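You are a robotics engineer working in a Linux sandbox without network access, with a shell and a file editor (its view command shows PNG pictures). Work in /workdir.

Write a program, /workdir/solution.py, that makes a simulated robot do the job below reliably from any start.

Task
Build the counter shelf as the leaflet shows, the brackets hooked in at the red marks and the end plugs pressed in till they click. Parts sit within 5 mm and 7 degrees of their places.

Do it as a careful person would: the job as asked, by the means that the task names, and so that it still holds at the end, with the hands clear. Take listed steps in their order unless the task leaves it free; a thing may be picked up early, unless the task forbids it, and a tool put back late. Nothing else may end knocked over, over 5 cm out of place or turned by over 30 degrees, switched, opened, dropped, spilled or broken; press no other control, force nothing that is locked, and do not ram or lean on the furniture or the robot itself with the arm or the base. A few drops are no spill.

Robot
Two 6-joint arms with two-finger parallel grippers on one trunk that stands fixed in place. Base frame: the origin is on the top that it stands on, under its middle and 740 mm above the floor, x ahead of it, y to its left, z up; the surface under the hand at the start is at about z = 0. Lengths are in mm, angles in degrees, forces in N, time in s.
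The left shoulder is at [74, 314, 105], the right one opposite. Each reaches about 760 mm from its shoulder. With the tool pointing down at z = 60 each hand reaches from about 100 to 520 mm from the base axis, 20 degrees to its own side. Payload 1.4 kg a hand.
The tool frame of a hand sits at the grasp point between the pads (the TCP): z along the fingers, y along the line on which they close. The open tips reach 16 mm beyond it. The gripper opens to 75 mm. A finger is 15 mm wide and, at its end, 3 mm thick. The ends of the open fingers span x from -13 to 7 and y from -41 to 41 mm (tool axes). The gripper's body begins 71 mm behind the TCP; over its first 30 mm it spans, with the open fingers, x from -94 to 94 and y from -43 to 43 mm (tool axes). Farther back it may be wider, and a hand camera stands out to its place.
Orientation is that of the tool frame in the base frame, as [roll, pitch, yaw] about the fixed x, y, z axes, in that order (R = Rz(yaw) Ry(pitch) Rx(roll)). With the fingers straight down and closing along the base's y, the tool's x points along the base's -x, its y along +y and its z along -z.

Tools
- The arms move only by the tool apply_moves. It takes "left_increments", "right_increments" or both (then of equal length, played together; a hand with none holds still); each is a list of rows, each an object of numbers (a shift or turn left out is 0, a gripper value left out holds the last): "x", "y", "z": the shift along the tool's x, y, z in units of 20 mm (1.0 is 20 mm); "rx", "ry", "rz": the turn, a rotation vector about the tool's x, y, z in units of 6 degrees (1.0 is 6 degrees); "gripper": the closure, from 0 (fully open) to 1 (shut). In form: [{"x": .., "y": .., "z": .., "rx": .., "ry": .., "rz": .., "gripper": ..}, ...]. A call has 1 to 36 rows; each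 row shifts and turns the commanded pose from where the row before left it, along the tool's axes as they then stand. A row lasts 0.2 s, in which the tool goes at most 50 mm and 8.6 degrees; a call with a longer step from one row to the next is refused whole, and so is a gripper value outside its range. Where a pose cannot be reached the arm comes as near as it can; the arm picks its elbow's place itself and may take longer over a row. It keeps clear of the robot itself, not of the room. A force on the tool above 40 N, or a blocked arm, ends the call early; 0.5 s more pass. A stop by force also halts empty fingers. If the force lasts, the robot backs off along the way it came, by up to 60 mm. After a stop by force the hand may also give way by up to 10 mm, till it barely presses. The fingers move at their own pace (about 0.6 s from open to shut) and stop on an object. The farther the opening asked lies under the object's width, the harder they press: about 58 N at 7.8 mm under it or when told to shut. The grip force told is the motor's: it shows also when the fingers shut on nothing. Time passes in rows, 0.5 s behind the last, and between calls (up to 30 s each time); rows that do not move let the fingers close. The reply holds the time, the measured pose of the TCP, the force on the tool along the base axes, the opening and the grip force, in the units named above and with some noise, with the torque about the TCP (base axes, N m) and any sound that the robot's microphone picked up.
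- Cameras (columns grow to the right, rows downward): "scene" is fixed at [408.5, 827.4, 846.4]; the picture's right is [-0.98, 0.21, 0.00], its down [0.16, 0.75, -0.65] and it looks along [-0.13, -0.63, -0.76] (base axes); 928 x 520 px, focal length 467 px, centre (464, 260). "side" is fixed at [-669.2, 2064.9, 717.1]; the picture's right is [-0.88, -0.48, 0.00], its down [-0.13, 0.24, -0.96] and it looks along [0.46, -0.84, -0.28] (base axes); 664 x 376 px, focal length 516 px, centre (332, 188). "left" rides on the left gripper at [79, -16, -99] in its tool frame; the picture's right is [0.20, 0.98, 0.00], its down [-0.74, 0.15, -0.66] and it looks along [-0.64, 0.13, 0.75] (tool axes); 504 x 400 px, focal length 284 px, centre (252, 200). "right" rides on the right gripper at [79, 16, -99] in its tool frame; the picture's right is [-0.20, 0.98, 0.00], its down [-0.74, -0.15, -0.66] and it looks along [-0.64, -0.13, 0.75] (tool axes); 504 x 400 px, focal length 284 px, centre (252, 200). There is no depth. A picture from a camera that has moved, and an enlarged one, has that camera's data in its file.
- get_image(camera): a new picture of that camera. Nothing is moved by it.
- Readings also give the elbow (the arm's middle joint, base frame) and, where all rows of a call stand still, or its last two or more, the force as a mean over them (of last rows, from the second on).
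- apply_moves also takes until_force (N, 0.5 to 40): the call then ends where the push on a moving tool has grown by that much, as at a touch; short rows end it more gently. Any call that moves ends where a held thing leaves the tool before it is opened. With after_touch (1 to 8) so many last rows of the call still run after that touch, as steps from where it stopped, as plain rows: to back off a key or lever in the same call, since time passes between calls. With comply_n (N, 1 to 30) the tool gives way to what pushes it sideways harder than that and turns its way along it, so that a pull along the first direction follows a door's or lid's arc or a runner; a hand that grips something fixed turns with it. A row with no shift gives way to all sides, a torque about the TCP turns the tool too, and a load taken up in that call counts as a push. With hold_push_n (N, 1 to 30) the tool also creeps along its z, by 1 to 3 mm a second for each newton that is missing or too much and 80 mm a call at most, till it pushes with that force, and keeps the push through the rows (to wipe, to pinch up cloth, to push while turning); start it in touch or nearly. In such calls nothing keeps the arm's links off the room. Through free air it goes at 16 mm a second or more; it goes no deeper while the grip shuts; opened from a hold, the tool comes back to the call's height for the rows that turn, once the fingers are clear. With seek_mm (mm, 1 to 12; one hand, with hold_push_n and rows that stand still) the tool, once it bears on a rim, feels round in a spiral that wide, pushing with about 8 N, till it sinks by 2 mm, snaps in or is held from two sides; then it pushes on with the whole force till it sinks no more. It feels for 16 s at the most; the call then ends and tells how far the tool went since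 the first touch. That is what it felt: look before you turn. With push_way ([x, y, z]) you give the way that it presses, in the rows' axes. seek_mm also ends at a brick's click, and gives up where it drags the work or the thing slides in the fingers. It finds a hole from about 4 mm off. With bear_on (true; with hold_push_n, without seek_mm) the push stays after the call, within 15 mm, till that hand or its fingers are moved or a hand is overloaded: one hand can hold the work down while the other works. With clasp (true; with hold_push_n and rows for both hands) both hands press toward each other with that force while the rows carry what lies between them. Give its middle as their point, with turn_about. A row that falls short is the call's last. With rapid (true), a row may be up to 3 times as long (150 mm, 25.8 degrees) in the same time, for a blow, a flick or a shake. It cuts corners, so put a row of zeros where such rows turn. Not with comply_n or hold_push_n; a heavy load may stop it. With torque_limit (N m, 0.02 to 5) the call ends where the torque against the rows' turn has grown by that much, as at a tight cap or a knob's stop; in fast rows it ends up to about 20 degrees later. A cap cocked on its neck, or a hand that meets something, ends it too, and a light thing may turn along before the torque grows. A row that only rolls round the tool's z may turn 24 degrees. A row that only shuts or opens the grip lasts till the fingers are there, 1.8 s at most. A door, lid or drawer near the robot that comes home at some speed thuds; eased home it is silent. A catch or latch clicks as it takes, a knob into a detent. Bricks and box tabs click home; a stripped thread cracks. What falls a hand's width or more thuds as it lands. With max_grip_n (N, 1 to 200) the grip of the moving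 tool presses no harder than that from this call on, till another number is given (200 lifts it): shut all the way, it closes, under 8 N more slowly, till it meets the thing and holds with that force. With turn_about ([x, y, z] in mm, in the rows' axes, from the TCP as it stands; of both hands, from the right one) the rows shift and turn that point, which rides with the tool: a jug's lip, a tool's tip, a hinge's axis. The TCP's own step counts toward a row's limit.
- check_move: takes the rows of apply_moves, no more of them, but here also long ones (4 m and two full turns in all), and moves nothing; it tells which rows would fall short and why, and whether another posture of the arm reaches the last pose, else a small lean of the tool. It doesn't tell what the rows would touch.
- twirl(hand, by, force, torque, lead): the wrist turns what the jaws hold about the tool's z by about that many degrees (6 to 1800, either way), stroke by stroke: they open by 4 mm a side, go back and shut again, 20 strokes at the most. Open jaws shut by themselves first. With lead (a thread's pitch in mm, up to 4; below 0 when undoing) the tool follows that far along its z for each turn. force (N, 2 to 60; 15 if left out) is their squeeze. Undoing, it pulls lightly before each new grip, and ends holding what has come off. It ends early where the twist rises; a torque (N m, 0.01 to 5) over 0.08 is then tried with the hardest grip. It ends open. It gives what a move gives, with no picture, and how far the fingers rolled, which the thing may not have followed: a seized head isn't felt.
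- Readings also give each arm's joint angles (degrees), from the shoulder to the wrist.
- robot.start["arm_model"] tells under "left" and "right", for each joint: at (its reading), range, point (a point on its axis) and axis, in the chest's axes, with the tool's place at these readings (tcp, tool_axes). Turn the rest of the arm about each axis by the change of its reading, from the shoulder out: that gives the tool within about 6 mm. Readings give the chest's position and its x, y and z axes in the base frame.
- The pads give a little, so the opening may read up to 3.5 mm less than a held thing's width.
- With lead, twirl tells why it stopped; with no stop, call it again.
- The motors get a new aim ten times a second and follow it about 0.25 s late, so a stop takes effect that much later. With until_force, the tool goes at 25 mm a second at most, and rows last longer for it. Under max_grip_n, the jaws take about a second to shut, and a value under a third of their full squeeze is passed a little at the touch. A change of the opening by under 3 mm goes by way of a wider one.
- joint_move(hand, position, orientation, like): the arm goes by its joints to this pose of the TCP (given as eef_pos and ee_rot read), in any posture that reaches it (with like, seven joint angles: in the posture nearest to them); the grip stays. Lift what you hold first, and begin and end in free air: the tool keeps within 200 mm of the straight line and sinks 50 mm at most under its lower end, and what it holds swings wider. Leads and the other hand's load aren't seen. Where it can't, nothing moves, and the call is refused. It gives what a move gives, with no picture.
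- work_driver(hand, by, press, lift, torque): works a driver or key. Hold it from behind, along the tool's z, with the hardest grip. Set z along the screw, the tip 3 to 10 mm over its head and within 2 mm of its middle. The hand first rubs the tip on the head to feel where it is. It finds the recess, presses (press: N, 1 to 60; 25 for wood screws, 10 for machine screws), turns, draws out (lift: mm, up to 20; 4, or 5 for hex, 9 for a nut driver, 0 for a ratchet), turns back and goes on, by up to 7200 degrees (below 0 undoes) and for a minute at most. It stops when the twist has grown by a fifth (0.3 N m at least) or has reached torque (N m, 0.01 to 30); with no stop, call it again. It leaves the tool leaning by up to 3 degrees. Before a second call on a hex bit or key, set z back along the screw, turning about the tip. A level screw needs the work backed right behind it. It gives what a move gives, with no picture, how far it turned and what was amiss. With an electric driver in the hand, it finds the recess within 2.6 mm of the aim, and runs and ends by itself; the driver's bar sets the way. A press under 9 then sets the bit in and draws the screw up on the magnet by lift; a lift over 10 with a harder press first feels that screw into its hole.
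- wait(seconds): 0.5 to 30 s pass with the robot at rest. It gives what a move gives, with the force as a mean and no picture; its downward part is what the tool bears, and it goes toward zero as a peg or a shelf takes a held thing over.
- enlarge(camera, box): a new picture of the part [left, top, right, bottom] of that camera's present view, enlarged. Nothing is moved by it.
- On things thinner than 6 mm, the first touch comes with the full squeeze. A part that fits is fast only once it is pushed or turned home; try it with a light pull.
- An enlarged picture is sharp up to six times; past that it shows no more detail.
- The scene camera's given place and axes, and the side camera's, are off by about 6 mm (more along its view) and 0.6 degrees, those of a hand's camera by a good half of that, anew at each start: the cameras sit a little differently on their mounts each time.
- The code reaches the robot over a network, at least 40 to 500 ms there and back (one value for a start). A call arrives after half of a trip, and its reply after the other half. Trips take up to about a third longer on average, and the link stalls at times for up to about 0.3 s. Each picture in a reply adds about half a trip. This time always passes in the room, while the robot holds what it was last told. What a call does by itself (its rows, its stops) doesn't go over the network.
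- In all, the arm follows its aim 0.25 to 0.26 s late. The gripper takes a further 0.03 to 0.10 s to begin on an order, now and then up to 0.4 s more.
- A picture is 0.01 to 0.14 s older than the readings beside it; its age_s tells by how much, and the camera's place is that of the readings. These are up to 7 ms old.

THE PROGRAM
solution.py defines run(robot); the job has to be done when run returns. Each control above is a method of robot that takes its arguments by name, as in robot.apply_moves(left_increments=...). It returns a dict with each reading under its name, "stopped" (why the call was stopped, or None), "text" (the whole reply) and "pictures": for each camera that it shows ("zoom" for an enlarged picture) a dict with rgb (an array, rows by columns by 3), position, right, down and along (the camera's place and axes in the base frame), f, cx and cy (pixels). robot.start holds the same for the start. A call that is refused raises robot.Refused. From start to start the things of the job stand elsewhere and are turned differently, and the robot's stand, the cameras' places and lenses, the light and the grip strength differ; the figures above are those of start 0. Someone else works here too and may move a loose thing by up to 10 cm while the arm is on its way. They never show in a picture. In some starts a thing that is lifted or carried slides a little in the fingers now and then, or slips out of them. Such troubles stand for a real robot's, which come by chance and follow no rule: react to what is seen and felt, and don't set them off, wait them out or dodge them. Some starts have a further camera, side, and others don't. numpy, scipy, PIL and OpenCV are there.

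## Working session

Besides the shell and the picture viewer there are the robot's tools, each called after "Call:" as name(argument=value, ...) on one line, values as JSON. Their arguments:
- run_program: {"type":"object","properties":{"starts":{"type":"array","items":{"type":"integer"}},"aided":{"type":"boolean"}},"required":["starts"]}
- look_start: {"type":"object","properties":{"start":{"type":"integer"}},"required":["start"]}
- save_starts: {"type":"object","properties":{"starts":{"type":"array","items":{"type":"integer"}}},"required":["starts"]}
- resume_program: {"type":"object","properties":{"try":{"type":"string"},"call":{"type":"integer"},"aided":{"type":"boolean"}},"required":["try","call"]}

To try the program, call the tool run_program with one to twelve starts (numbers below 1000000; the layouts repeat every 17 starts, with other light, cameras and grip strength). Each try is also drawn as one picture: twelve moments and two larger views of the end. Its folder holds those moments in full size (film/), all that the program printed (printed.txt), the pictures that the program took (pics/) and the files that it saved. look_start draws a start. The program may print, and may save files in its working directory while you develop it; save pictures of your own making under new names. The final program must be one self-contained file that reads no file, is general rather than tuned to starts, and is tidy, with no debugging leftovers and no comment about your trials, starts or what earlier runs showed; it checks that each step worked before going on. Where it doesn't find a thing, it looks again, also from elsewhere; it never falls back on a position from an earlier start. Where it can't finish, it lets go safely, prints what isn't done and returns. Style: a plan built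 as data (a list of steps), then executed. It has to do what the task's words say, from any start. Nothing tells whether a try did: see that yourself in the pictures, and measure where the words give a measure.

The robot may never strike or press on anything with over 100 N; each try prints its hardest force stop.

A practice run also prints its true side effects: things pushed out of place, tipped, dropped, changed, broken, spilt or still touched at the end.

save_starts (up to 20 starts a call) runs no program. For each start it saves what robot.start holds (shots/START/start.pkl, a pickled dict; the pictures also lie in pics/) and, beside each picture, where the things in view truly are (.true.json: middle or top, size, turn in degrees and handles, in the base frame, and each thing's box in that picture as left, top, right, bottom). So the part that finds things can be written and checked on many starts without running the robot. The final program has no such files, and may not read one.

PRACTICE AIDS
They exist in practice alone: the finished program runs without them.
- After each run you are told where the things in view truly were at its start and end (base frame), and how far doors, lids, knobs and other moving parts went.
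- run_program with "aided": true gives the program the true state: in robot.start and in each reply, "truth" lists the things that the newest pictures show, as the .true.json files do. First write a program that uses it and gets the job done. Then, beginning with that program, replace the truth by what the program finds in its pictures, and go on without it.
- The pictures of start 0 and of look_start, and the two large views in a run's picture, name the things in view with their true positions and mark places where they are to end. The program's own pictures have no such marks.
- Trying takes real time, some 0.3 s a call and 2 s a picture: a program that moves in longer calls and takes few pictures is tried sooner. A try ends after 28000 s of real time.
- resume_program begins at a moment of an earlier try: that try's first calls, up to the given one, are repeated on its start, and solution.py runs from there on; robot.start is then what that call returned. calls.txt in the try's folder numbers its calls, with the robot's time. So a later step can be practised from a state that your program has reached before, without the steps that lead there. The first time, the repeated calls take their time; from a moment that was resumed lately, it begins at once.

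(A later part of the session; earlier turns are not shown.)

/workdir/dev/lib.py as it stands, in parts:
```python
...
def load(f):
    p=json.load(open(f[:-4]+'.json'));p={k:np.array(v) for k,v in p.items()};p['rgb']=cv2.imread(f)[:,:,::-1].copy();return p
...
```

View /workdir/v/m.png

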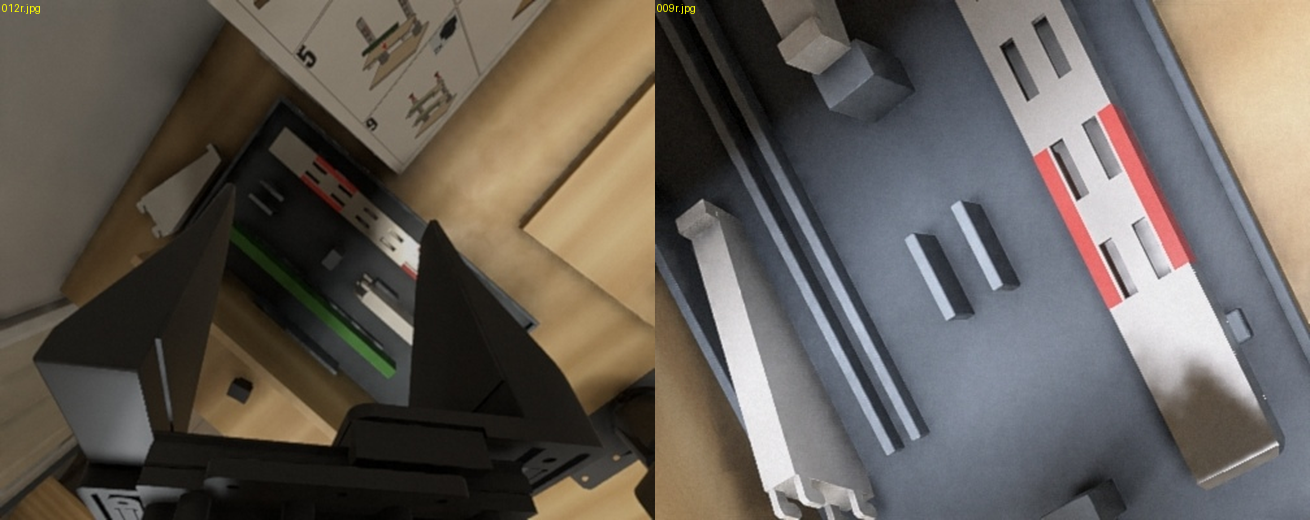

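```bash
cd /workdir; python3 - <<'E'
import pickle,numpy as np
def bp(run,k,px):
    d=pickle.load(open(f'/workdir/runs/{run}/o/{k:03}.pkl','rb'));C=d['C']
    print([ (n,T[:3,3].round().tolist()) for n,T in d['b'] if 'tray' in n])
    for p in px:
        r=C[:3,:3]@np.r_[(np.array(p)-d['c'])/d['f'],1];print((C[:3,3]-r*C[2,3]/r[2]).round())
bp('025_start1',12,[(47.7,223),(181,11.5),(100,140)])
bp('025_start6',7,[((571-510)/.55,70/.55),((690-510)/.55,20/.55)])
E
```

```text
[('left tray', [382.0, 406.0, 0.0])]
[641. 659.   0.]
[638. 266.   0.]
[640. 480.   0.]
[('left tray', [379.0, 404.0, -0.0])]
[649. 657.  -0.]
[632. 453.   0.]
```

```bash
cd /workdir && wc -l src/*.py && ls dev && cat solution.py
```

```text
   112 src/a_math.py
   109 src/b_shapes.py
   115 src/c_parts.py
   432 src/d_vision.py
   184 src/e_arm.py
   282 src/f_motion.py
   215 src/g_world.py
   452 src/g_xsurvey.py
   253 src/h_grasps.py
   307 src/i_skills.py
   165 src/j_plinth.py
   133 src/k_plan.py
  2759 total
__pycache__
asm1.py
build.py
cal.py
ed.py
face.py
fake.py
fk2.py
fric.py
h.py
kin.py
lagc.py
lg.sh
lib.py
mont.py
off.py
params.json
params1.json
parts0.py
pfit.py
pfit2.py
rect.py
reg.py
s1.py
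s10.py
s2.py
s3.py
s4.py
s5.py
s6.py
s7.py
s8.py
s9.py
t1.py
t10.py
t11.py
t12.py
t13.py
t14.py
t15.py
t16.py
t17.py
t2.py
t3.py
t4.py
t5.py
t6.py
t7.py
t8.py
t9.py
tr.py
world0.py
zero.py
exec(open('/workdir/dev/h.py').read())
def main(robot):
    W=World(robot);get_ready(W);Survey(W).complete()
    for a in W.arms: park(a)
    save('s',W,{})
```

```bash
cd /workdir && cat src/k_plan.py src/i_skills.py
```

```text
# ---------------------------------------------------------------------------
# The plan
# ---------------------------------------------------------------------------

def choose(world, step, place, built):
    """The loose part that is best brought to a place, and its journey."""
    parts = [b for b in world.find(step.kind) if b not in built.values()]
    parts = [b for b in parts if world.holder(b)] or sorted(parts, key=lambda b: norm(b.middle - place[:3, 3]))
    best = (0,)
    for part in parts:
        if best[0] < 12.4:
            merit, legs, turned = Journey(world, part, place).best()
            note(part.middle, merit, [leg.arm.name for leg in legs or []])
            best = max(best, (merit, part, legs, turned), key=lambda b: b[0])
    if best[0] <= 0:
        raise Failed(f"no way to bring a {step.kind} there")
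    return best[1:]


def fit_part(world, step, built):
    """Brings a part to its place and puts it in, unless one sits there already."""
    supports = [built[name] for name in step.on]
    place = site(step, supports)
    for part in world.find(step.kind):
        if not world.holder(part) and is_seated(part, place):
            world.belief.attach(part, bearer(supports))
            built[step.name] = part
            return
    part, legs, place = choose(world, step, place, built)
    if all(take(leg, part) for leg in legs):
        fitting = Fitting(legs[-1].arm, step, supports, place)
        fitting.run()
        built[step.name] = part
        if step.kind == "plug" and not any(fitting.press() for _ in range(3)):
            print(f"The {step.name} is in, but no click was heard.")
        for arm in (legs[-1].arm.other, legs[-1].arm):
            park(arm)


# on: the steps whose parts bear this one; offset: its place from them; spots: what to watch, from its place
Step = collections.namedtuple("Step", "name action kind on offset spots", defaults=[(), None, None])
FOOT, HOOKS, STEM = grid(0, 0, 56), grid(0, -5, -15), grid(0, 0, 5)
ENDS, PEGS = grid((-SOCKET_X, SOCKET_X), -10, 5), grid((-PEG_X, PEG_X), 0, 4)
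PLAN = [
    Step("plinth", set_plinth, "plinth"),
    Step("left upright", fit_part, "upright", ["plinth"], (-SOCKET_X, SOCKET_Y, PLINTH_TOP), FOOT),
    Step("right upright", fit_part, "upright", ["plinth"], (SOCKET_X, SOCKET_Y, PLINTH_TOP), FOOT),
    Step("lower left bracket", fit_part, "bracket", ["left upright"], (0, -10, 102), HOOKS),
    Step("lower right bracket", fit_part, "bracket", ["right upright"], (0, -10, 102), HOOKS),
    Step("lower board", fit_part, "board", ["lower left bracket", "lower right bracket"], (0, -50, 0), ENDS),
    Step("lower rail", fit_part, "rail", ["lower board"], (0, HOLE_Y, BOARD), PEGS),
    Step("upper left bracket", fit_part, "bracket", ["left upright"], (0, -10, 230), HOOKS),
    Step("upper right bracket", fit_part, "bracket", ["right upright"], (0, -10, 230), HOOKS),
    Step("upper board", fit_part, "board", ["upper left bracket", "upper right bracket"], (0, -50, 0), ENDS),
    Step("upper rail", fit_part, "rail", ["upper board"], (0, HOLE_Y, BOARD), PEGS),
    Step("left plug", fit_part, "plug", ["left upright"], (0, 0, 280), STEM),
    Step("right plug", fit_part, "plug", ["right upright"], (0, 0, 280), STEM),
]
ATTEMPTS = 10


def get_ready(world):
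    """Lifts the hands clear, and finds how their cameras sit."""
    for arm in world.arms:
        world.play({arm: arm.paced([arm.q, arm.posture(shift(z=45) @ arm.hand.pose)])})
        found = world.find_fingers(arm)
        park(arm)
        arm.realign()
        if not found:
            world.find_fingers(arm)


def recover(world, lost=(), clear=False):
    """After a mishap: frees the hands that hold nothing, or all of them, and gives the parts that must be sought."""
    lost = list(lost)
    world.call("wait", seconds=0.5)
    for arm in world.arms:
        part = arm.held
        if part and arm.empty():
            world.belief.attach(part, None)
            arm.held = None
            lost.append(part)
        elif part and clear:
            with contextlib.suppress(Failed):
                set_aside(arm)
                lost.append(part)
    lost = [part for part in set(lost) if part in world.things and not world.holder(part) and not world.is_built(part)]
    for arm in world.arms:
        with contextlib.suppress(Failed):
            if arm.shut and not arm.held:
                let_go(arm)
    for arm in world.arms * 2:
        with contextlib.suppress(Failed):
            if not arm.held:
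                park(arm)
    for part in lost:
        world.remove(part)
    return lost


def do_step(world, step, built):
    """Tries a step till it is done. Gives whether it is."""
    lost = []
    for attempt in range(ATTEMPTS):
        note("=====", step.name, attempt)
        try:
            spare = [b for b in world.find(step.kind) if b not in built.values()]
            if lost or not spare:
                Survey(world, lost).complete()
                lost = []
                for arm in world.arms:
                    park(arm)
            if any(b not in built.values() for b in world.find(step.kind)):
                step.action(world, step, built)
        except Failed as failure:
            note("FAILED", failure)
            lost = recover(world, failure.args if isinstance(failure, Lost) else (), clear=attempt % 3 == 2)
        if step.name in built:
            return True
    return False


def run(robot):
    world, built = World(robot), {}
    try:
        get_ready(world)
        all(do_step(world, step, built) for step in PLAN)
    except Failed as failure:
        print("Stopped:", failure)
    finally:
        recover(world, clear=True)
        undone = [step.name for step in PLAN if step.name not in built]
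        print("Not done: " + ", ".join(undone) + "." if undone else "The shelf is built.")
# ---------------------------------------------------------------------------
# Handling the parts
# ---------------------------------------------------------------------------

def note(*words):
    pass


def park(arm):
    if arm.sweep(arm.q, arm.rest) > 40:
        arm.go(arm.rest)


def approach(arm, T):
    """Moves coarsely to near a pose; the other arm makes way if it must."""
    goal = arm.posture(arm.stand_off(T))
    if not arm.other.shut and arm.room(goal, solids(arm.other.bodies), load=arm.load(), enough=70)[0] < 65:
        park(arm.other)
        goal = arm.posture(arm.stand_off(T))
    try:
        arm.go(goal)
    except Failed:
        if arm.other.shut or arm.other.sweep(arm.other.q, arm.other.rest) < 40:
            raise
        park(arm.other)
        arm.go(goal)


def reach_for(leg, part):
    """Brings the open fingers round a part, by sight."""
    arm, world = leg.arm, leg.arm.world
    arm.set_gap(leg.grasp.width + leg.spare)
    approach(arm, part.pose @ leg.entry @ shift(z=-BACK))
    world.unsettle(part, 2)
    for attempt in range(3):
        if part not in world.look(arm, [part]):
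            raise Lost(part)
        miss = difference(part.pose @ leg.entry @ shift(z=8 - BACK), arm.hand.pose)
        note("pre", miss)
        if attempt and norm(miss[:3]) < min(5, 0.28 * leg.spare):
            break
        arm.hover(part.pose @ leg.entry @ shift(z=8 - BACK), pace=4)
    for attempt in range(3):
        miss = arm.hover(part.pose @ leg.entry)
        note("at", miss)
        if norm(miss[:3]) < 2.2 + 0.5 * attempt:
            break


def shut_on(leg, part):
    arm, grasp = leg.arm, leg.grasp
    if grasp.rough:
        arm.set_gap(grasp.width + 9)
        note("low", arm.glide(shift(z=-6) @ part.pose @ leg.entry, push=(0, 0, -1.5), strength=2, fade=6), arm.force)
    arm.set_gap(0)
    note("gap", arm.gap, grasp.width)
    if not -4 - 4 * grasp.rough < arm.gap - grasp.width < 2.5 + 8 * grasp.rough:
        arm.set_gap(grasp.width + leg.spare)
        let_go(arm)
        raise Lost(part)


def grip(leg, part):
    """Takes hold of a part. It then lies flat between the pads, about where it was."""
    arm, grasp, belief = leg.arm, leg.grasp, leg.arm.world.belief
    shut_on(leg, part)
    off = inv(part.pose @ leg.entry) @ arm.hand.pose
    belief.attach(part, arm.hand)
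    part.local = inv(grasp.pose @ shift(off[0, 3], 0, off[2, 3]) @ turn(y=rotvec(off)[1]))
    spread = np.array((3, 2, 3, 9, 5, 8) if grasp.rough else (1.5, 0.2, 1.5, 0.3, 1.5, 0.3))
    belief.loosen(part, spread * (1 + norm(rotvec(inv(leg.entry) @ grasp.pose)) / 15), arm.hand.pose, keep=0)
    arm.held, arm.rough = part, bool(grasp.rough)


def let_go(arm):
    arm.held = None
    if arm.shut:
        arm.set_gap(arm.gap + SPARE)
    note("back", arm.glide(arm.hand.pose @ shift(z=-BACK), pace=4, strength=2, fade=4))


def check_hold(arm):
    """Sees how the part lies in the fingers now."""
    if arm.empty():
        raise Lost(arm.held)
    arm.world.unsettle(arm.held, 3)
    before = arm.held.local
    arm.world.look(arm, [arm.held])
    note("slid", difference(inv(before), inv(arm.held.local)))


def pick(leg, part):
    arm = leg.arm
    reach_for(leg, part)
    grip(leg, part)
    note("lift", arm.glide(shift(z=LIFT) @ arm.hand.pose, pace=4, strength=2.2, fade=4))
    check_hold(arm)


def put_down(arm, T):
    part, belief = arm.held, arm.world.belief
    approach(arm, shift(z=15) @ T @ inv(part.local))
    check_hold(arm)
    arm.hover(shift(z=10) @ T @ inv(part.local))
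    note("down", arm.glide(shift(z=-2) @ T @ inv(part.local), push=(0, 0, -1), pace=2))
    belief.attach(part, None)
    part.pose = shift(*part.pose[:2, 3] - T[:2, 3]) @ T
    belief.loosen(part, (3, 3, 0.5, 0.5, 0.5, 3), upright_axes(part), keep=0)
    let_go(arm)
    arm.world.look(arm, [part])


def set_aside(arm):
    """Lays the part in a hand on a free spot of the table, as flat as the hand allows."""
    part, world, count = arm.held, arm.world, 4000
    lying = np.array(rests(part.name))[RANDOM.integers(part.name != "plug" and part.name != "board", len(rests(part.name)), count)]
    askew = RANDOM.standard_normal((count, 2)) * RANDOM.choice((0, 10, 40), (count, 1))
    x, y, yaw = RANDOM.uniform((130, -560, 0), (480, 560, 360), (count, 3)).T
    places = spun(spun(lying, np.column_stack([x, y, 0 * x, askew, 0 * x]), part.centre), np.outer(yaw, np.eye(6)[5]), part.centre)
    places[:, 2, 3] = -(places[:, 2, :3] @ part.shape.corners.T).min(1)
    room = clearance(shell(part.shape), places, solids([world.room] + [b for b in world.things if b is not part]), 40.0)
    holds = Grasp(places @ inv(part.local), np.full(count, arm.gap))
    easy = ease(arm, holds, lift_stations(np.eye(4)), world.blockers(arm, arm.other.bodies)) * (room > 15)
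    if not easy.any():
        raise Failed(f"no room to put the {part.name} down")
    put_down(arm, places[np.where(easy > 0, 0.3 * easy + room / 80 - norm(askew) / 20, -99).argmax()])


def hand_over(leg, part):
    taker, giver = leg.arm, leg.arm.other
    approach(giver, leg.at @ inv(part.local))
    check_hold(giver)
    note("offer", giver.hover(leg.at @ inv(part.local), pace=5, fade=6))
    reach_for(leg, part)
    grip(leg, part)
    giver.held = None
    taker.world.play({arm: arm.aim(arm.q)[None] for arm in (taker, giver)}, rapid=True)
    let_go(giver)
    check_hold(taker)
    park(giver)


def take(leg, part):
    """Does one leg of a journey. Gives whether the part then lies in the hand as planned."""
    note("leg", leg.arm.name, leg.grasp.pose[:3, 3], leg.grasp.pose[:3, 2], leg.grasp.pose[:3, 0], leg.grasp.width, leg.grasp.firmness, leg.spare, norm(rotvec(inv(leg.entry) @ leg.grasp.pose)))
    if leg.rests:
        put_down(leg.arm.world.holder(part), leg.at)
    if leg.at is not None and not leg.rests:
        hand_over(leg, part)
    elif not leg.arm.held:
        pick(leg, part)
    off = difference(inv(part.local), leg.grasp.pose)
    return norm(off[:3]) < 5 and norm(off[3:]) < 4


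def site(step, supports):
    """Where a step's part belongs, from the parts that bear it."""
    T = supports[0].pose
    if len(supports) == 2:
        U = supports[1].pose
        up = T[:3, 2] + U[:3, 2]
        along = unit(U[:3, 3] - T[:3, 3])
        T = frame((T[:3, 3] + U[:3, 3]) / 2, up - (up @ along) * along, np.cross(up, along))
    return T @ shift(*step.offset)


def bearer(supports):
    """The part that a fitted one goes along with."""
    return supports[0].chain()[0 if len(supports) == 1 else -1]


def is_seated(part, place):
    spec = PARTS[part.name]
    points = np.vstack([spec.keys, part.centre])
    return any(abs(apply(inv(place @ turn(z=angle)) @ part.pose, points) - points).max() < 4.8 for angle in spec.turns)


class Fitting:
    """Puts the part in a hand into its place, watched by all cameras that see it."""

    def __init__(self, arm, step, supports, place):
        self.arm, self.world, self.part, self.step, self.supports = arm, arm.world, arm.held, step, supports
        self.spec, self.turn = PARTS[step.kind], turn(z=180 * ((inv(site(step, supports)) @ place)[0, 0] < 0))
        self.eyes = [arm, arm.world]

    def goal(self, stage):
        return site(self.step, self.supports) @ self.turn @ shift(*self.spec.way[stage][0]) if stage is not None \
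            else site(self.step, self.supports) @ self.turn

    def tool(self, stage):
        return self.goal(stage) @ inv(self.part.local)

    def miss(self, stage):
        """How far the key points are from a stage of the way, along the part's axes."""
        return abs(apply(inv(self.goal(stage)) @ self.part.pose, self.spec.keys) - self.spec.keys).max(0)

    def spots(self):
        return apply(self.goal(None), self.step.spots)

    def look(self):
        bodies = [self.part, *self.supports]
        return [b for eye in self.eyes for b in self.world.look(eye, bodies, self.spots())]

    def doubt(self):
        """How unsure the key points are, each against the nearest part that is to bear it."""
        keys = self.spec.keys
        nearest = np.argmin([norm(apply(self.part.pose, keys) - b.middle) for b in self.supports], 0)
        return np.max([self.world.belief.spreads(self.part, self.supports[k], keys[nearest == k]) for k in set(nearest)], 0)

    def call_watcher(self):
        """Brings the other hand's camera to where it sees most."""
        arm, watcher, world = self.arm, self.arm.other, self.world
        ghosts = [b for k in range(len(self.spec.way)) for b in arm.ghost(arm.posture(self.tool(k)))] if arm.held else []
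        ghosts += arm.ghost(arm.posture(self.tool(None) @ shift(z=-BACK)), 75) if arm.held else []
        if world.send_to(watcher, world.vantages(watcher, self.spots(), [self.part, *self.supports], ghosts)):
            self.eyes = [watcher, arm, world]
        note("watcher", watcher in self.eyes)

    def line_up(self, offset):
        for attempt in range(7):
            self.arm.hover(self.goal(0) @ shift(*offset) @ inv(self.part.local), fade=10 if attempt < 3 else 16)
            if attempt < 2 or attempt % 2:
                self.look()
            miss = abs(apply(inv(self.goal(0) @ shift(*offset)) @ self.part.pose, self.spec.keys) - self.spec.keys).max(0)
            note("miss", miss, "doubt", self.doubt())
            if (miss < np.array(self.spec.slack) * (1 + 0.1 * attempt)).all():
                return

    def back_out(self, stage):
        for back in range(stage - 1, -1, -1):
            self.arm.glide(self.tool(back), pace=2, strength=2.3, fade=5)

    def push_in(self):
        """Follows the way. Where it is held up, it comes back out and gives False."""
        for stage, (_, push, near) in list(enumerate(self.spec.way))[1:]:
            with contextlib.suppress(Failed):
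                self.arm.glide(self.tool(stage), push=self.goal(None)[:3, :3] @ push, pace=2, strength=2.3, fade=7)
            if self.arm.empty():
                raise Lost(self.part)
            self.world.unsettle(self.part, 1)
            self.look()
            note("stage", stage, self.miss(stage), self.arm.force)
            if self.miss(stage).max() > near and not self.world.clicked:
                self.back_out(stage)
                return False
        return True

    def release(self):
        """Lets go, and gives whether the part stays in its place."""
        world, part = self.world, self.part
        world.belief.attach(part, bearer(self.supports))
        part.pose = blend(part.pose, self.goal(None), 0.5)
        let_go(self.arm)
        for again in (False, True):
            if again:
                self.call_watcher()
            world.belief.loosen(part, (1 + again, (1 + again) * 60 / (40 + part.shape.radius)), keep=0)
            seen = self.look()
            note("final", self.miss(None), difference(part.pose, self.goal(None)), part in seen)
            if part in seen and is_seated(part, self.goal(None)):
                return True
        world.belief.attach(part, None)
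        if part not in seen:
            raise Lost(part)
        return False

    def press(self):
        """Presses on the part's top with shut fingers, ever harder till it has clicked."""
        arm, world, up = self.arm, self.world, self.goal(None)[:3, 2]
        arm.set_gap(0)
        arm.shut = False
        tip = min(grid((-6, 6), 0, 15), key=lambda point: arm.hand.pose[:3, :3] @ point @ up)
        T = shift(*apply(self.part.pose, (0, 0, 14)) - apply(arm.hand.pose, tip)) @ arm.hand.pose
        arm.hover(shift(*9 * up) @ T)
        arm.glide(shift(*-2 * up) @ T, push=-2 * up, pace=2, strength=2, fade=4)
        q, sideways = arm.q, np.zeros(3)
        for force in (6, 10, 14, 18, 22, 26):
            if force < 15 or not world.clicked:
                world.play({arm: np.linspace(joints(arm.command), arm.aim(q, -force * up - sideways) + arm.bias, 5)[1:]}, rapid=True)
                sideways += 0.5 * ((arm.force @ up) * up - arm.force)
                note("press", force, arm.force, world.clicked)
        world.play({arm: np.linspace(joints(arm.command), arm.aim(q), 8)[1:]}, rapid=True)
        arm.glide(shift(*9 * up) @ T @ shift(z=-20), pace=4, strength=2, fade=4)
        return world.clicked

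    def run(self):
        arm, world, part = self.arm, self.world, self.part
        world.clicked = False
        approach(arm, self.tool(0))
        check_hold(arm)
        for attempt in range(5):
            for body in self.supports + [part] * (attempt > 0):
                world.unsettle(body, 0.7 + min(attempt, 2))
            self.look()
            note("first", self.miss(0), "doubt", self.doubt())
            if attempt or (self.doubt() > 0.4 * np.array(self.spec.slack)).any():
                self.call_watcher()
                self.look()
            self.line_up(RANDOM.standard_normal(3) * np.minimum(self.spec.slack, 1.5) * 0.25 * max(0, attempt - 1))
            if self.push_in():
                again = Leg(arm, Grasp(inv(part.local), arm.gap + 0.5), inv(part.local))
                if self.release():
                    return
                reach_for(again, part)
                grip(again, part)
                self.back_out(len(self.spec.way))
        raise Failed(f"the {self.step.name} doesn't go in")
```

```bash
cd /workdir && cat src/h_grasps.py src/g_world.py
```

```text
# ---------------------------------------------------------------------------
# Grasps: how a part can be held, and which holds suit a place
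# ---------------------------------------------------------------------------

SPARE, BACK, LIFT = 18.0, 34.0, 40.0    # the extra opening, and how far the hand stands off and lifts
# pose: the tool in the part's frame; firmness: up to 1; rough: whether the pads may be askew to the part
Grasp = collections.namedtuple("Grasp", "pose width firmness rough", defaults=[1, False])


def flush_grasps(kind):
    """The holds with both pads flat on the part."""
    shape = SHAPES[kind]
    pad = grid(range(-29, 8, 2), 1, range(-15, 16, 2))
    pad = pad[TIPS[1].depth(pad) < 0]
    body = np.vstack([shell(PALM), grouped(np.array([[79, 0, -100, 30.0], [-44, 0, -120, 35]]))])
    for axis, width, points in PARTS[kind].grips:
        closing, across = np.eye(3)[axis], np.eye(3)[(axis + 1) % 3]
        G = np.array([frame(point, rot(angle * closing) @ across, flip * closing) @ shift(z=-6)
                      for point in points for angle in range(0, 360, 5 if shape.radius < 30 else 10) for flip in (1, -1)])
        fingers = np.vstack([moved(shift(y=s * (width / 2 + 1.5)), shell(TIPS[s]))[0] for s in (-1, 1)])
        for T in G[(clearance(body, G, shape.planes) > 6) & (clearance(fingers, G, shape.planes) > 0.5)]:
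            spots = [apply(T, pad * (1, s * (width / 2 - 0.7), 1)) for s in (-1, 1)]
            spots = min((p[shape.depth(p) < 0] for p in spots), key=len)
            if len(spots) >= 12:
                lever = norm(np.cross(spots.mean(0) - shape.centre, closing))
                yield T, width, min(1, len(spots) / 80) ** 0.5 - lever * PARTS[kind].weight / 400, False


def rough_grasps(kind, up):
    """Pinches on a part that lies flat. The pads may be askew to it, so it settles between them as it will."""
    half = (SHAPES[kind].corners @ up).max()
    for (axis, width, middle), flip, twist, lean, rock in itertools.product(
            PARTS[kind].flats, (1, -1), (0, -12, 12), range(-45, 46, 15), range(-24, 25, 8)):
        T = frame(middle, -up, rot(twist * up) @ np.multiply(flip, axis)) @ turn(x=rock) @ turn(y=lean) @ shift(z=-12)
        lowest = (apply(T, grid((-7, 7), (-width / 2 - SPARE / 2 - 3, width / 2 + SPARE / 2 + 3), 16)) @ up).min()
        overlap = 2 * half * np.cos(np.radians(rock)) - 1 - width * np.sin(np.radians(abs(rock)))
        if overlap > 2.5:
            yield shift(*up * (4 - half - lowest)) @ T, width, overlap / 12 - 1.2 - (abs(lean) + 2 * abs(twist)) / 200, True


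@functools.cache
def grasps(kind, up=None):
    """The holds on a kind of part, as arrays; with the rough ones if it lies flat with this direction of its own up."""
    return Grasp(*map(np.array, zip(*flush_grasps(kind), *(rough_grasps(kind, np.array(up)) if up else ()))))


def holds_on(part):
    thin = np.ptp(part.shape.corners, axis=0).argmin()
    flat = PARTS[part.name].flats and abs(part.pose[2, thin]) > 0.85 and part.parent is None
    return grasps(part.name, tuple(np.sign(part.pose[2, thin]) * np.eye(3)[thin])) if flat else grasps(part.name)


def some(holds, index):
    return Grasp(*(values[index] for values in holds))


def ease(arm, holds, stations, blockers):
    """For each hold, how easy the hardest station is, from 0 (impossible) to 1.

    A station is (the part's pose, the extra opening, how far the hand stands back).
    """
    q = np.array([arm.posture(T @ holds.pose @ shift(z=-back)) for T, _, back in stations])
    slack = arm.leeway(q).min(0)
    room = np.where(slack > 2.5, 25.0, 0)
    for postures, (_, spare, back) in zip(q, stations):
        for width in np.unique(holds.width):
            part = np.nonzero((room > 1) & (holds.width == width))[0]
            if len(part):
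                here = arm.room(postures[part], blockers, min(75, width + spare))
                room[part] = np.minimum(room[part], here - (2 if back == BACK else 0))
    return np.where(room > 1, 0.65 * np.minimum(1, np.sqrt(abs(room) / 12)) + 0.35 * np.minimum(1, slack / 14), 0)


def grip_stations(T, spare=SPARE):
    return [(T, spare, back) for back in (0, BACK / 2, BACK)]


def way_in(kind, place):
    """The part's poses on its way to its place."""
    return [place @ shift(*offset) for offset, _, _ in PARTS[kind].way]


def lift_stations(T, spare=SPARE):
    return grip_stations(T, spare) + [(shift(z=LIFT) @ T, 0, 0)]


def pick_ease(arm, holds, part):
    """For each hold: how easy it is to take, the tool's pose for that in the part's frame, and the extra opening.

    In a tight place the fingers open less, or come askew and let the part turn as they shut.
    """
    blockers = arm.world.blockers(arm, [part, *arm.other.bodies])
    best, entries, spares = np.zeros(len(holds.pose)), holds.pose.copy(), np.full(len(holds.pose), SPARE)
    hinges = unit(np.cross(part.pose[2, :3], holds.pose[:, :3, 1]))
    for tilt, spare in ((0, SPARE), (0, 11), (10, 14), (-10, 14), (20, 16), (-20, 16), (30, SPARE), (-30, SPARE)):
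        if best.max() < 0.6 and (not tilt or PARTS[part.name].weight < 1):
            poses = spun(holds.pose, np.c_[0 * hinges, tilt * hinges], np.zeros(3))
            easy = ease(arm, holds._replace(pose=poses), lift_stations(part.pose, spare), blockers)
            easy *= (1 - abs(tilt) / 100 - (SPARE - spare) / 50) * ~(holds.rough & bool(tilt))
            better = easy > best
            best[better], entries[better], spares[better] = easy[better], poses[better], spare
    return best, entries, spares


def place_ease(arm, holds, kind, place, without=()):
    """For each of the part's equal turns, and each hold."""
    blockers = arm.world.blockers(arm, [*without, *arm.other.bodies])
    places = [place @ turn(z=angle) for angle in PARTS[kind].turns]
    return np.array([ease(arm, holds, [(W, 0, 0) for W in way_in(kind, T)] + grip_stations(T), blockers) for T in places]) * ~holds.rough


def best_of(scores, count):
    """The indices of a varied lot of high scores."""
    order = np.argsort(-scores - 0.35 * RANDOM.random(len(scores)))
    return order[scores[order] > 0][:count]


class Meetings:
    """Ways to pass a part from hand to hand in the air."""

    def __init__(self, world, part, holds):
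        self.world, self.part, self.holds = world, part, holds
        self.blockers = solids([world.table, world.room, world.guard] + [b for b in world.things if b is not part])
        T = frame(RANDOM.uniform((120, -220, 170), (400, 220, 500), (5000, 3)), *RANDOM.standard_normal((2, 5000, 3)))
        T = T @ shift(*-part.centre)
        self.places = T[clearance(shell(part.shape), T, self.blockers, 60) > 55][:2000]

    def reach(self, arm, index):
        return np.array([arm.leeway(arm.posture(self.places @ G)) for G in self.holds.pose[index]])

    def rate(self, arm, own, others):
        """For the arm's holds against the other arm's: how well the two go together, from 0 to 1."""
        holds, common = self.holds, (self.reach(arm, own) > 10) * 1.0 @ (self.reach(arm.other, others) > 10).T
        room = np.zeros(common.shape)
        for row, k in enumerate(own):
            hand = solids(arm.hand_at(holds.pose[k], holds.width[k] + SPARE) + arm.hand_at(holds.pose[k], holds.width[k])[2:])
            for width in np.unique(holds.width[others]):
                alike = (common[row] > 1) & (holds.width[others] == width)
                balls, G = arm.other.hand_balls(width + SPARE), holds.pose[others[alike]]
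                room[row, alike] = clearance(balls, G, hand)
        return np.where(room > 7, 0.7 * np.sqrt(abs(room) / 25) + 0.3 * np.minimum(1, common / 25), 0)

    def place(self, arm, own, other):
        """Where the part can be while the arm and the other one have these holds, or None."""
        pair, holds = ((arm, own), (arm.other, other)), self.holds
        slack = np.minimum(*(self.reach(a, [k])[0] for a, k in pair))
        for T in self.places[best_of((slack > 7) * (np.minimum(slack, 25) / 25 + 1 - self.places[:, 2, 3] / 600), 25)]:
            postures = [a.posture(np.array([T @ holds.pose[k] @ shift(z=-b) for b in (0, BACK / 2, BACK, BACK + 15)])) for a, k in pair]
            if all(a.leeway(q).min() > 4 and a.room(q, self.blockers, holds.width[k] + SPARE).min() > 22
                   and a.apart(q, a.other.ghost(p[0], holds.width[j]), holds.width[k] + SPARE).min() > 6
                   and a.room(q, solids([Body("part", self.part.shape, T)]), hand=False).min() > 15
                   for (a, k), (_, j), q, p in zip(pair, pair[::-1], postures, postures[::-1])):
                return T


# A leg of a part's journey: the arm takes it with a grasp, where it lies (at is None), from the other hand, or after
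# it has been put down; entry and spare: the tool's pose and the extra opening before the fingers shut
Leg = collections.namedtuple("Leg", "arm grasp entry spare at rests", defaults=[SPARE, None, False])


class Journey:
    """Finds the best way to bring a part to a place: directly, by putting it down once, or from hand to hand."""

    def __init__(self, world, part, place):
        self.world, self.part, self.place = world, part, place
        holds, holder = holds_on(part), world.holder(part)
        if holder:
            own = (inv(part.local), holder.gap + 0.5, 1, holder.rough)
            holds = Grasp(*(np.concatenate([[value], rest]) for value, rest in zip(own, holds)))
        self.holds, self.starts, self.ends, self.turns, self.entries = holds, {}, {}, {}, {}
        site_y = world.find("plinth")[0].middle[1]
        for arm in world.arms:
            taking, *self.entries[arm] = pick_ease(arm, holds, part) if not holder else \
                ((np.arange(len(holds.pose)) == 0) * (arm is holder) * 1.0, holds.pose, 0 * holds.width + SPARE)
            placing = place_ease(arm, holds, part.name, place, [part])
            crossing = np.clip(-arm.side * (place[1, 3] - site_y) / 200, 0, 0.5)
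            self.starts[arm], self.ends[arm] = self.merit(taking), self.merit(1.5 * placing.max(0)) - crossing
            self.turns[arm] = np.array(PARTS[part.name].turns)[placing.argmax(0)]

    def merit(self, easy):
        return np.where(easy > 0, 1 + easy + 0.5 * self.holds.firmness + 0.08 * RANDOM.random(len(easy)), -99)

    def meetings(self):
        return Meetings(self.world, self.part, self.holds)

    def direct(self, arm):
        value = self.starts[arm] + self.ends[arm] + 8
        yield value.max(), [(arm, value.argmax())]

    def by_table(self, arm):
        """Only a plug stands well on the table."""
        first = best_of(self.starts[arm] * ~self.holds.rough, 12)
        if self.part.name != "plug" or not len(first):
            return
        places = np.array([shift(x, y, 10) @ turn(z=a) for x, y, a in RANDOM.uniform((120, -450, 0), (420, 450, 360), (700, 3))])
        others = solids([self.world.room] + [b for b in self.world.things if b is not self.part])
        places = places[clearance(shell(self.part.shape), places, others, 30) > 28]

        def there(hand, index, values):
            holds = some(self.holds, np.tile(index, len(places)))
            holds = holds._replace(pose=np.repeat(places, len(index), 0) @ holds.pose)
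            easy = ease(hand, holds, lift_stations(np.eye(4)), self.world.blockers(hand, [self.part, *hand.other.bodies]))
            easy = easy.reshape(len(places), -1)
            return np.where(easy > 0, easy + values[index], -99)

        before = there(arm, first, self.starts[arm])
        for taker in self.world.arms:
            steep = self.holds.pose[:, 2, 2] < -0.55
            last = best_of(self.ends[taker] * steep, 16)
            if len(last):
                after = there(taker, last, self.ends[taker])
                k = (before.max(1) + after.max(1)).argmax()
                yield before[k].max() + after[k].max() + 5.8, [(arm, first[before[k].argmax()]), (taker, last[after[k].argmax()], places[k], True)]

    def across(self, arm):
        first, last = best_of(self.starts[arm], 30), best_of(self.ends[arm.other], 50)
        if len(first) and len(last):
            rating = self.meetings.rate(arm, first, last)
            value = (self.starts[arm][first, None] + self.ends[arm.other][last] + rating + 5.8) * (rating > 0)
            for i, j in zip(*np.unravel_index(best_of(value.ravel(), 12), value.shape)):
                at = self.meetings.place(arm, first[i], last[j])
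                if at is not None:
                    yield value[i, j], [(arm, first[i]), (arm.other, last[j], at)]
                    return

    def there_and_back(self, arm):
        first, last = best_of(self.starts[arm], 20), best_of(self.ends[arm], 20)
        if len(first) and len(last):
            middle = best_of(0.3 * self.holds.firmness * ~self.holds.rough, 200)
            ratings = [self.meetings.rate(arm, own, middle) for own in (first, last)]
            before, after = (np.where(rating > 0, rating + value[:, None], -99)
                             for rating, value in zip(ratings, (self.starts[arm][first], self.ends[arm][last])))
            value = before.max(0) + after.max(0) + 0.5 * self.holds.firmness[middle] + 3.3
            for m in best_of(value, 12):
                i, j = first[before[:, m].argmax()], last[after[:, m].argmax()]
                at = [self.meetings.place(arm, k, middle[m]) for k in (i, j)]
                if at[0] is not None and at[1] is not None:
                    yield value[m], [(arm, i), (arm.other, middle[m], at[0]), (arm, j, at[1])]
                    return

    def best(self):
        """Its merit (0 if there is none), its legs, and the place in the turn that suits."""
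        value, legs = 0, None
        for way, enough in ((self.direct, 12), (self.by_table, 11), (self.across, 11), (self.there_and_back, 0)):
            value, legs = max([(value, legs)] + [found for arm in self.world.arms for found in way(arm)], key=lambda f: f[0])
            if value > enough:
                (arm, k), *later = legs
                plan = [Leg(arm, some(self.holds, k), *(values[k] for values in self.entries[arm]))]
                for arm, k, *rest in later:
                    plan.append(Leg(arm, some(self.holds, k), self.holds.pose[k], SPARE, *rest))
                return value, plan, self.place @ turn(z=self.turns[arm][k])
        return 0, None, None
# ---------------------------------------------------------------------------
# The world: the robot, the things around it, and looking at them
# ---------------------------------------------------------------------------

def upright_axes(body):
    """The base frame's axes at a body's middle."""
    return shift(*body.middle)


def trunk(margin):
    return [rod_piece((0, 0, 80), (-130, 0, 500), 30 + margin), (np.vstack([ring(0, 0, z, 53 + margin) for z in (0, 72 + margin)]), GREY, 0)]


class World:
    def __init__(self, robot):
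        self.robot, self.belief, self.things, self.clicked = robot, Belief(), [], False
        self.arms = [Arm(self, "left", 1), Arm(self, "right", -1)]
        self.camera = Body("scene", None, camera_pose(robot.start["pictures"]["scene"]))
        self.lens = Lens(robot.start["pictures"]["scene"], self.camera)
        self.belief.loosen(self.camera, (6, 6, 10, 0.6, 0.6, 0.6))
        self.first_doubt = self.belief.cov.copy()
        plates = [(box((22, 98), (y - 102, y + 102), (0, 4)), GREY, 0) for y in (-300, 300)]
        self.table = Body("table", Shape([(box((-150, 900), 1200, (-40, 0)), WOOD, 0), *plates]))
        self.plates = Body("plates", Shape(plates))
        self.guard = Body("guard", Shape(trunk(11)))
        self.furnish(560, box((190, 900), 1200, (0, 105)), layers(((350, 900), (-280, 420), 0), ((485, 900), (-280, 420), 275)))

    def furnish(self, wall, *unexplored):
        self.room = Body("room", Shape([(corners, GREY, 0) for corners in (box((wall, wall + 80), 1200, (0, 900)), *unexplored)] + trunk(0)))

    def add(self, kind, T, spread, parent=None):
        body = Body(kind, SHAPES[kind], T, parent)
        self.things.append(body)
        self.belief.loosen(body, spread, upright_axes(body))
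        return body

    def find(self, kind):
        return [b for b in self.things if b.name == kind]

    def remove(self, body):
        self.belief.forget(body)
        self.things.remove(body)

    def holder(self, body):
        return next((arm for arm in self.arms if arm.held is body), None)

    def is_built(self, body):
        """Whether it bears another part, or is borne by one."""
        return body.parent in self.things or any(b.parent is body for b in self.things)

    def blockers(self, arm, without=()):
        """All that an arm must keep clear of."""
        things = [b for b in self.things if b is not arm.held]
        return solids([b for b in [self.table, self.room, self.guard, *things, *arm.other.bodies] if b not in without])

    def call(self, name, **arguments):
        try:
            reply = getattr(self.robot, name)(**arguments)
        except self.robot.Refused as refusal:
            raise Failed(f"{name} was refused: {refusal}") from refusal
        self.text = reply["text"]
        for sound in re.findall("snap|click|pop", self.text.partition("heard:")[2]):
            self.clicked = sound != "pop"
        if "left_eef_pos" in reply:
            for arm in self.arms:
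                before = arm.motors
                arm.read(reply)
                if arm.name + "_increments" in arguments or arm.sweep(arm.motors, before) > 3:
                    arm.stirred(before)
        return reply

    def send(self, name, aims, **options):
        """A call with rows that command motor angles."""
        if not all(np.isfinite(a).all() for a in aims.values()):
            raise Failed("out of reach")
        commands = {arm: arm.command for arm in aims}
        rows = {arm.name + "_increments": arm.rows(a) for arm, a in aims.items()}
        try:
            return self.call(name, **rows, **options)
        except Failed:
            name = None
            raise
        finally:
            for arm in aims if name != "apply_moves" else ():
                arm.command = commands[arm]

    def play(self, aims, **options):
        """Commands the motors of one arm or both, row by row."""
        count = max(len(a) for a in aims.values())
        shares = np.linspace(0, 1, min(count, 30) + 1)[1:]
        self.send("check_move", {arm: a[np.round(shares * (len(a) - 1)).astype(int)] for arm, a in aims.items()})
        if "fall short" in self.text:
            raise Failed(self.text)
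        for rows in np.array_split(np.arange(count), (count + 35) // 36):
            stopped = self.send("apply_moves", {arm: a[np.minimum(rows, len(a) - 1)] for arm, a in aims.items()}, **options)["stopped"]
            if stopped:
                for arm in aims:
                    arm.command = arm.reading
                raise Failed(stopped)
            for arm in aims:
                arm.realign_if_short()

    def scenery(self, eye):
        """What can hide things from a camera; eye is an arm or the world itself."""
        robot = [b for arm in self.arms for b in arm.bodies if arm is not eye or b is not arm.wrist]
        return [*self.things, *robot, self.plates]

    def view(self, eye, spot=None, width=None):
        """A new picture, or one enlarged to show a width (mm) around a spot."""
        name = eye.camera.name
        if spot is None:
            return View(self.call("get_image", camera=name)["pictures"][name], eye.camera)
        (pixel,), (depth,) = eye.lens.project([spot])
        size = eye.lens.size * np.clip(width * eye.lens.f / depth / eye.lens.size[1], 0.2, 0.8)
        corner = np.clip(pixel - size / 2, 0, eye.lens.size - size)
        zoom = self.call("enlarge", camera=name, box=[int(v) for v in (*corner, *(corner + size))])
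        return View(zoom["pictures"]["zoom"], eye.camera)

    def digest(self, eye, view, wanted=()):
        """Fits what is known to a view, with a wider search for wanted things. Gives the things that it bears out."""
        belief, scene = self.belief, self.scenery(eye)
        shown = [b for b in self.things if b.name != "leaflet" and view.shows(view.project(apply(b.pose, b.shape.point[::5]))[0], -30).any()]
        for body in shown:
            belief.loosen(body, (0.06, 0.03))
        doubts = {b: belief.doubt(b, None if b.parent is None else b.parent) for b in shown}
        known = [b for b in shown if doubts[b] < 2.5 + min(doubts.values())]
        seen = [o.body for o in belief.fit(view, known, scene)]
        for body in shown:
            if body not in known:
                seen += [o.body for o in belief.fit(view, [body], scene, 0.5, 3)]
        for body in wanted:
            for size in (3, 8) if body in shown and body not in seen and not self.is_built(body) else ():
                start = belief.snapshot()
                self.unsettle(body, size)
                if belief.fit(view, [body], scene, 0.55, 3):
                    seen.append(body)
                    break
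                belief.restore(start)
        return seen

    def unsettle(self, body, size):
        """Allows for a thing having moved by about this many mm."""
        arm = self.holder(body)
        if arm:
            self.belief.loosen(body, size * np.array([1, 0.5, 1, 1.2, 1.2, 1.2] if arm.rough else [1, 0.05, 1, 0.1, 1.2, 0.1]), arm.hand.pose)
        elif body.parent is None:
            tilt = 0.01 if body.name in FIXTURES else 0.2
            self.belief.loosen(body, size * np.array([1, 1, tilt, tilt, tilt, 40 / (20 + body.shape.radius)]), upright_axes(body))
        else:
            self.belief.loosen(body, (0.6 * size, 30 * size / (20 + body.shape.radius)))

    def look(self, eye, wanted=(), spots=(), width=90):
        """Looks with a camera, and closer at some spots. Gives the things that it saw."""
        seen = self.digest(eye, self.view(eye), wanted) if eye is not self or not len(spots) else []
        blockers = screens([b for b in self.scenery(eye) if b not in wanted])
        for spot in spots:
            if eye.lens.shows(eye.lens.project([spot])[0])[0] and not hidden(eye.camera.pose[:3, 3], spot[None], blockers, 25)[0]:
                seen += self.digest(eye, self.view(eye, spot, width), [b for b in wanted if b not in seen and eye is not self])
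        return seen

    def find_fingers(self, arm):
        """Finds how the hand's camera sits, from where it sees the fingertips."""
        tips = [Body("tip", TIPS[s], shift(y=s * arm.gap / 2), arm.hand) for s in (-1, 1)]
        view = self.view(arm, apply(arm.hand.pose, (-5, 0, 0)), 100)
        return len(self.belief.fit(view, tips, tips, 0.5)) == 2

    def viewpoints(self, arm, targets, span, rise, ghosts=(), count=40):
        """Free postures in which the arm's camera looks at one of the targets; rise favours those from above."""
        found, others = np.zeros((0, 6)), solids([*arm.other.bodies, *ghosts])
        for spare in (15, 10, 5, 0):
            way = unit(RANDOM.standard_normal((6000, 3)) + (0, 0, rise * (0.5 + spare / 30)))
            eyes = targets[RANDOM.integers(len(targets), size=6000)] + way * RANDOM.uniform(span[0], span[1] + 150 - 10 * spare, (6000, 1))
            q = arm.posture(frame(eyes, -way, RANDOM.standard_normal((6000, 3))) @ turn(x=-17) @ inv(arm.camera.local))
            q = q[(arm.leeway(q) > 3) & (eyes[:, 2] > 60)][:400]
            q = q[arm.room(q, self.blockers(arm), enough=45) > 24 + spare] if len(q) else q
            q = q[arm.room(q, others, enough=65) > 42 + spare] if len(q) else q
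            found = np.vstack([found, q])[:count]
            if len(found) > count / 2:
                break
        return found

    def previews(self, arm, q):
        """For each posture, the lens and what would screen its view."""
        lens, others = copy.copy(arm.lens), screens([b for b in self.scenery(arm) if b not in arm.bodies])
        for T in arm.base.pose @ tool_pose(q):
            lens.camera, hand = Body("camera", None, T @ arm.camera.local), arm.hand_at(T, arm.gap)
            yield lens, [np.vstack(pair) for pair in zip(others, screens(hand[:1] + hand[2:]))]

    def lookouts(self, arm, points, worth):
        """Postures from which the arm's camera sees most of some points, with what that is worth, the best first."""
        q = self.viewpoints(arm, points[RANDOM.choice(len(points), 500, p=worth / worth.sum())], (230, 450), 1.8, count=70)
        q = q[arm.height(q, None) > 105] if len(q) else q
        values = np.array([lens.sight(points, hiding) @ worth for lens, hiding in self.previews(arm, q)]) / (1 + arm.sweep(q, arm.q) / 6000)
        return [(values[k], arm, q[k]) for k in np.argsort(-values)[:3]]

    def vantages(self, arm, spots, bodies, ghosts=()):
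        """Postures from which the arm's camera tells where the bodies are at some spots, the best first."""
        q, costs = self.viewpoints(arm, np.vstack([spots, np.mean(spots, 0)]), (130, 330), 0.5, ghosts), []
        for lens, hiding in self.previews(arm, q):
            cost = 0.0
            for body in bodies:
                at_spot = screws(shift(*min(spots, key=lambda s: norm(s - body.middle))))
                info = at_spot.T @ Outline(lens, body, hiding, 120).evidence()[0] @ at_spot
                spread = np.diag(np.linalg.inv(info + np.eye(6) / 4))
                cost += spread[:3].sum() + 0.5 * spread[3:].sum()
            costs.append(cost)
        return q[np.argsort(np.array(costs) * (1 + arm.sweep(q, arm.q) / 3000))][:3]

    def send_to(self, arm, postures):
        """Moves an arm to the first of some postures that it can get to. Gives whether there was one."""
        for q in postures:
            with contextlib.suppress(Failed):
                arm.go(q)
                return True
        return False
```

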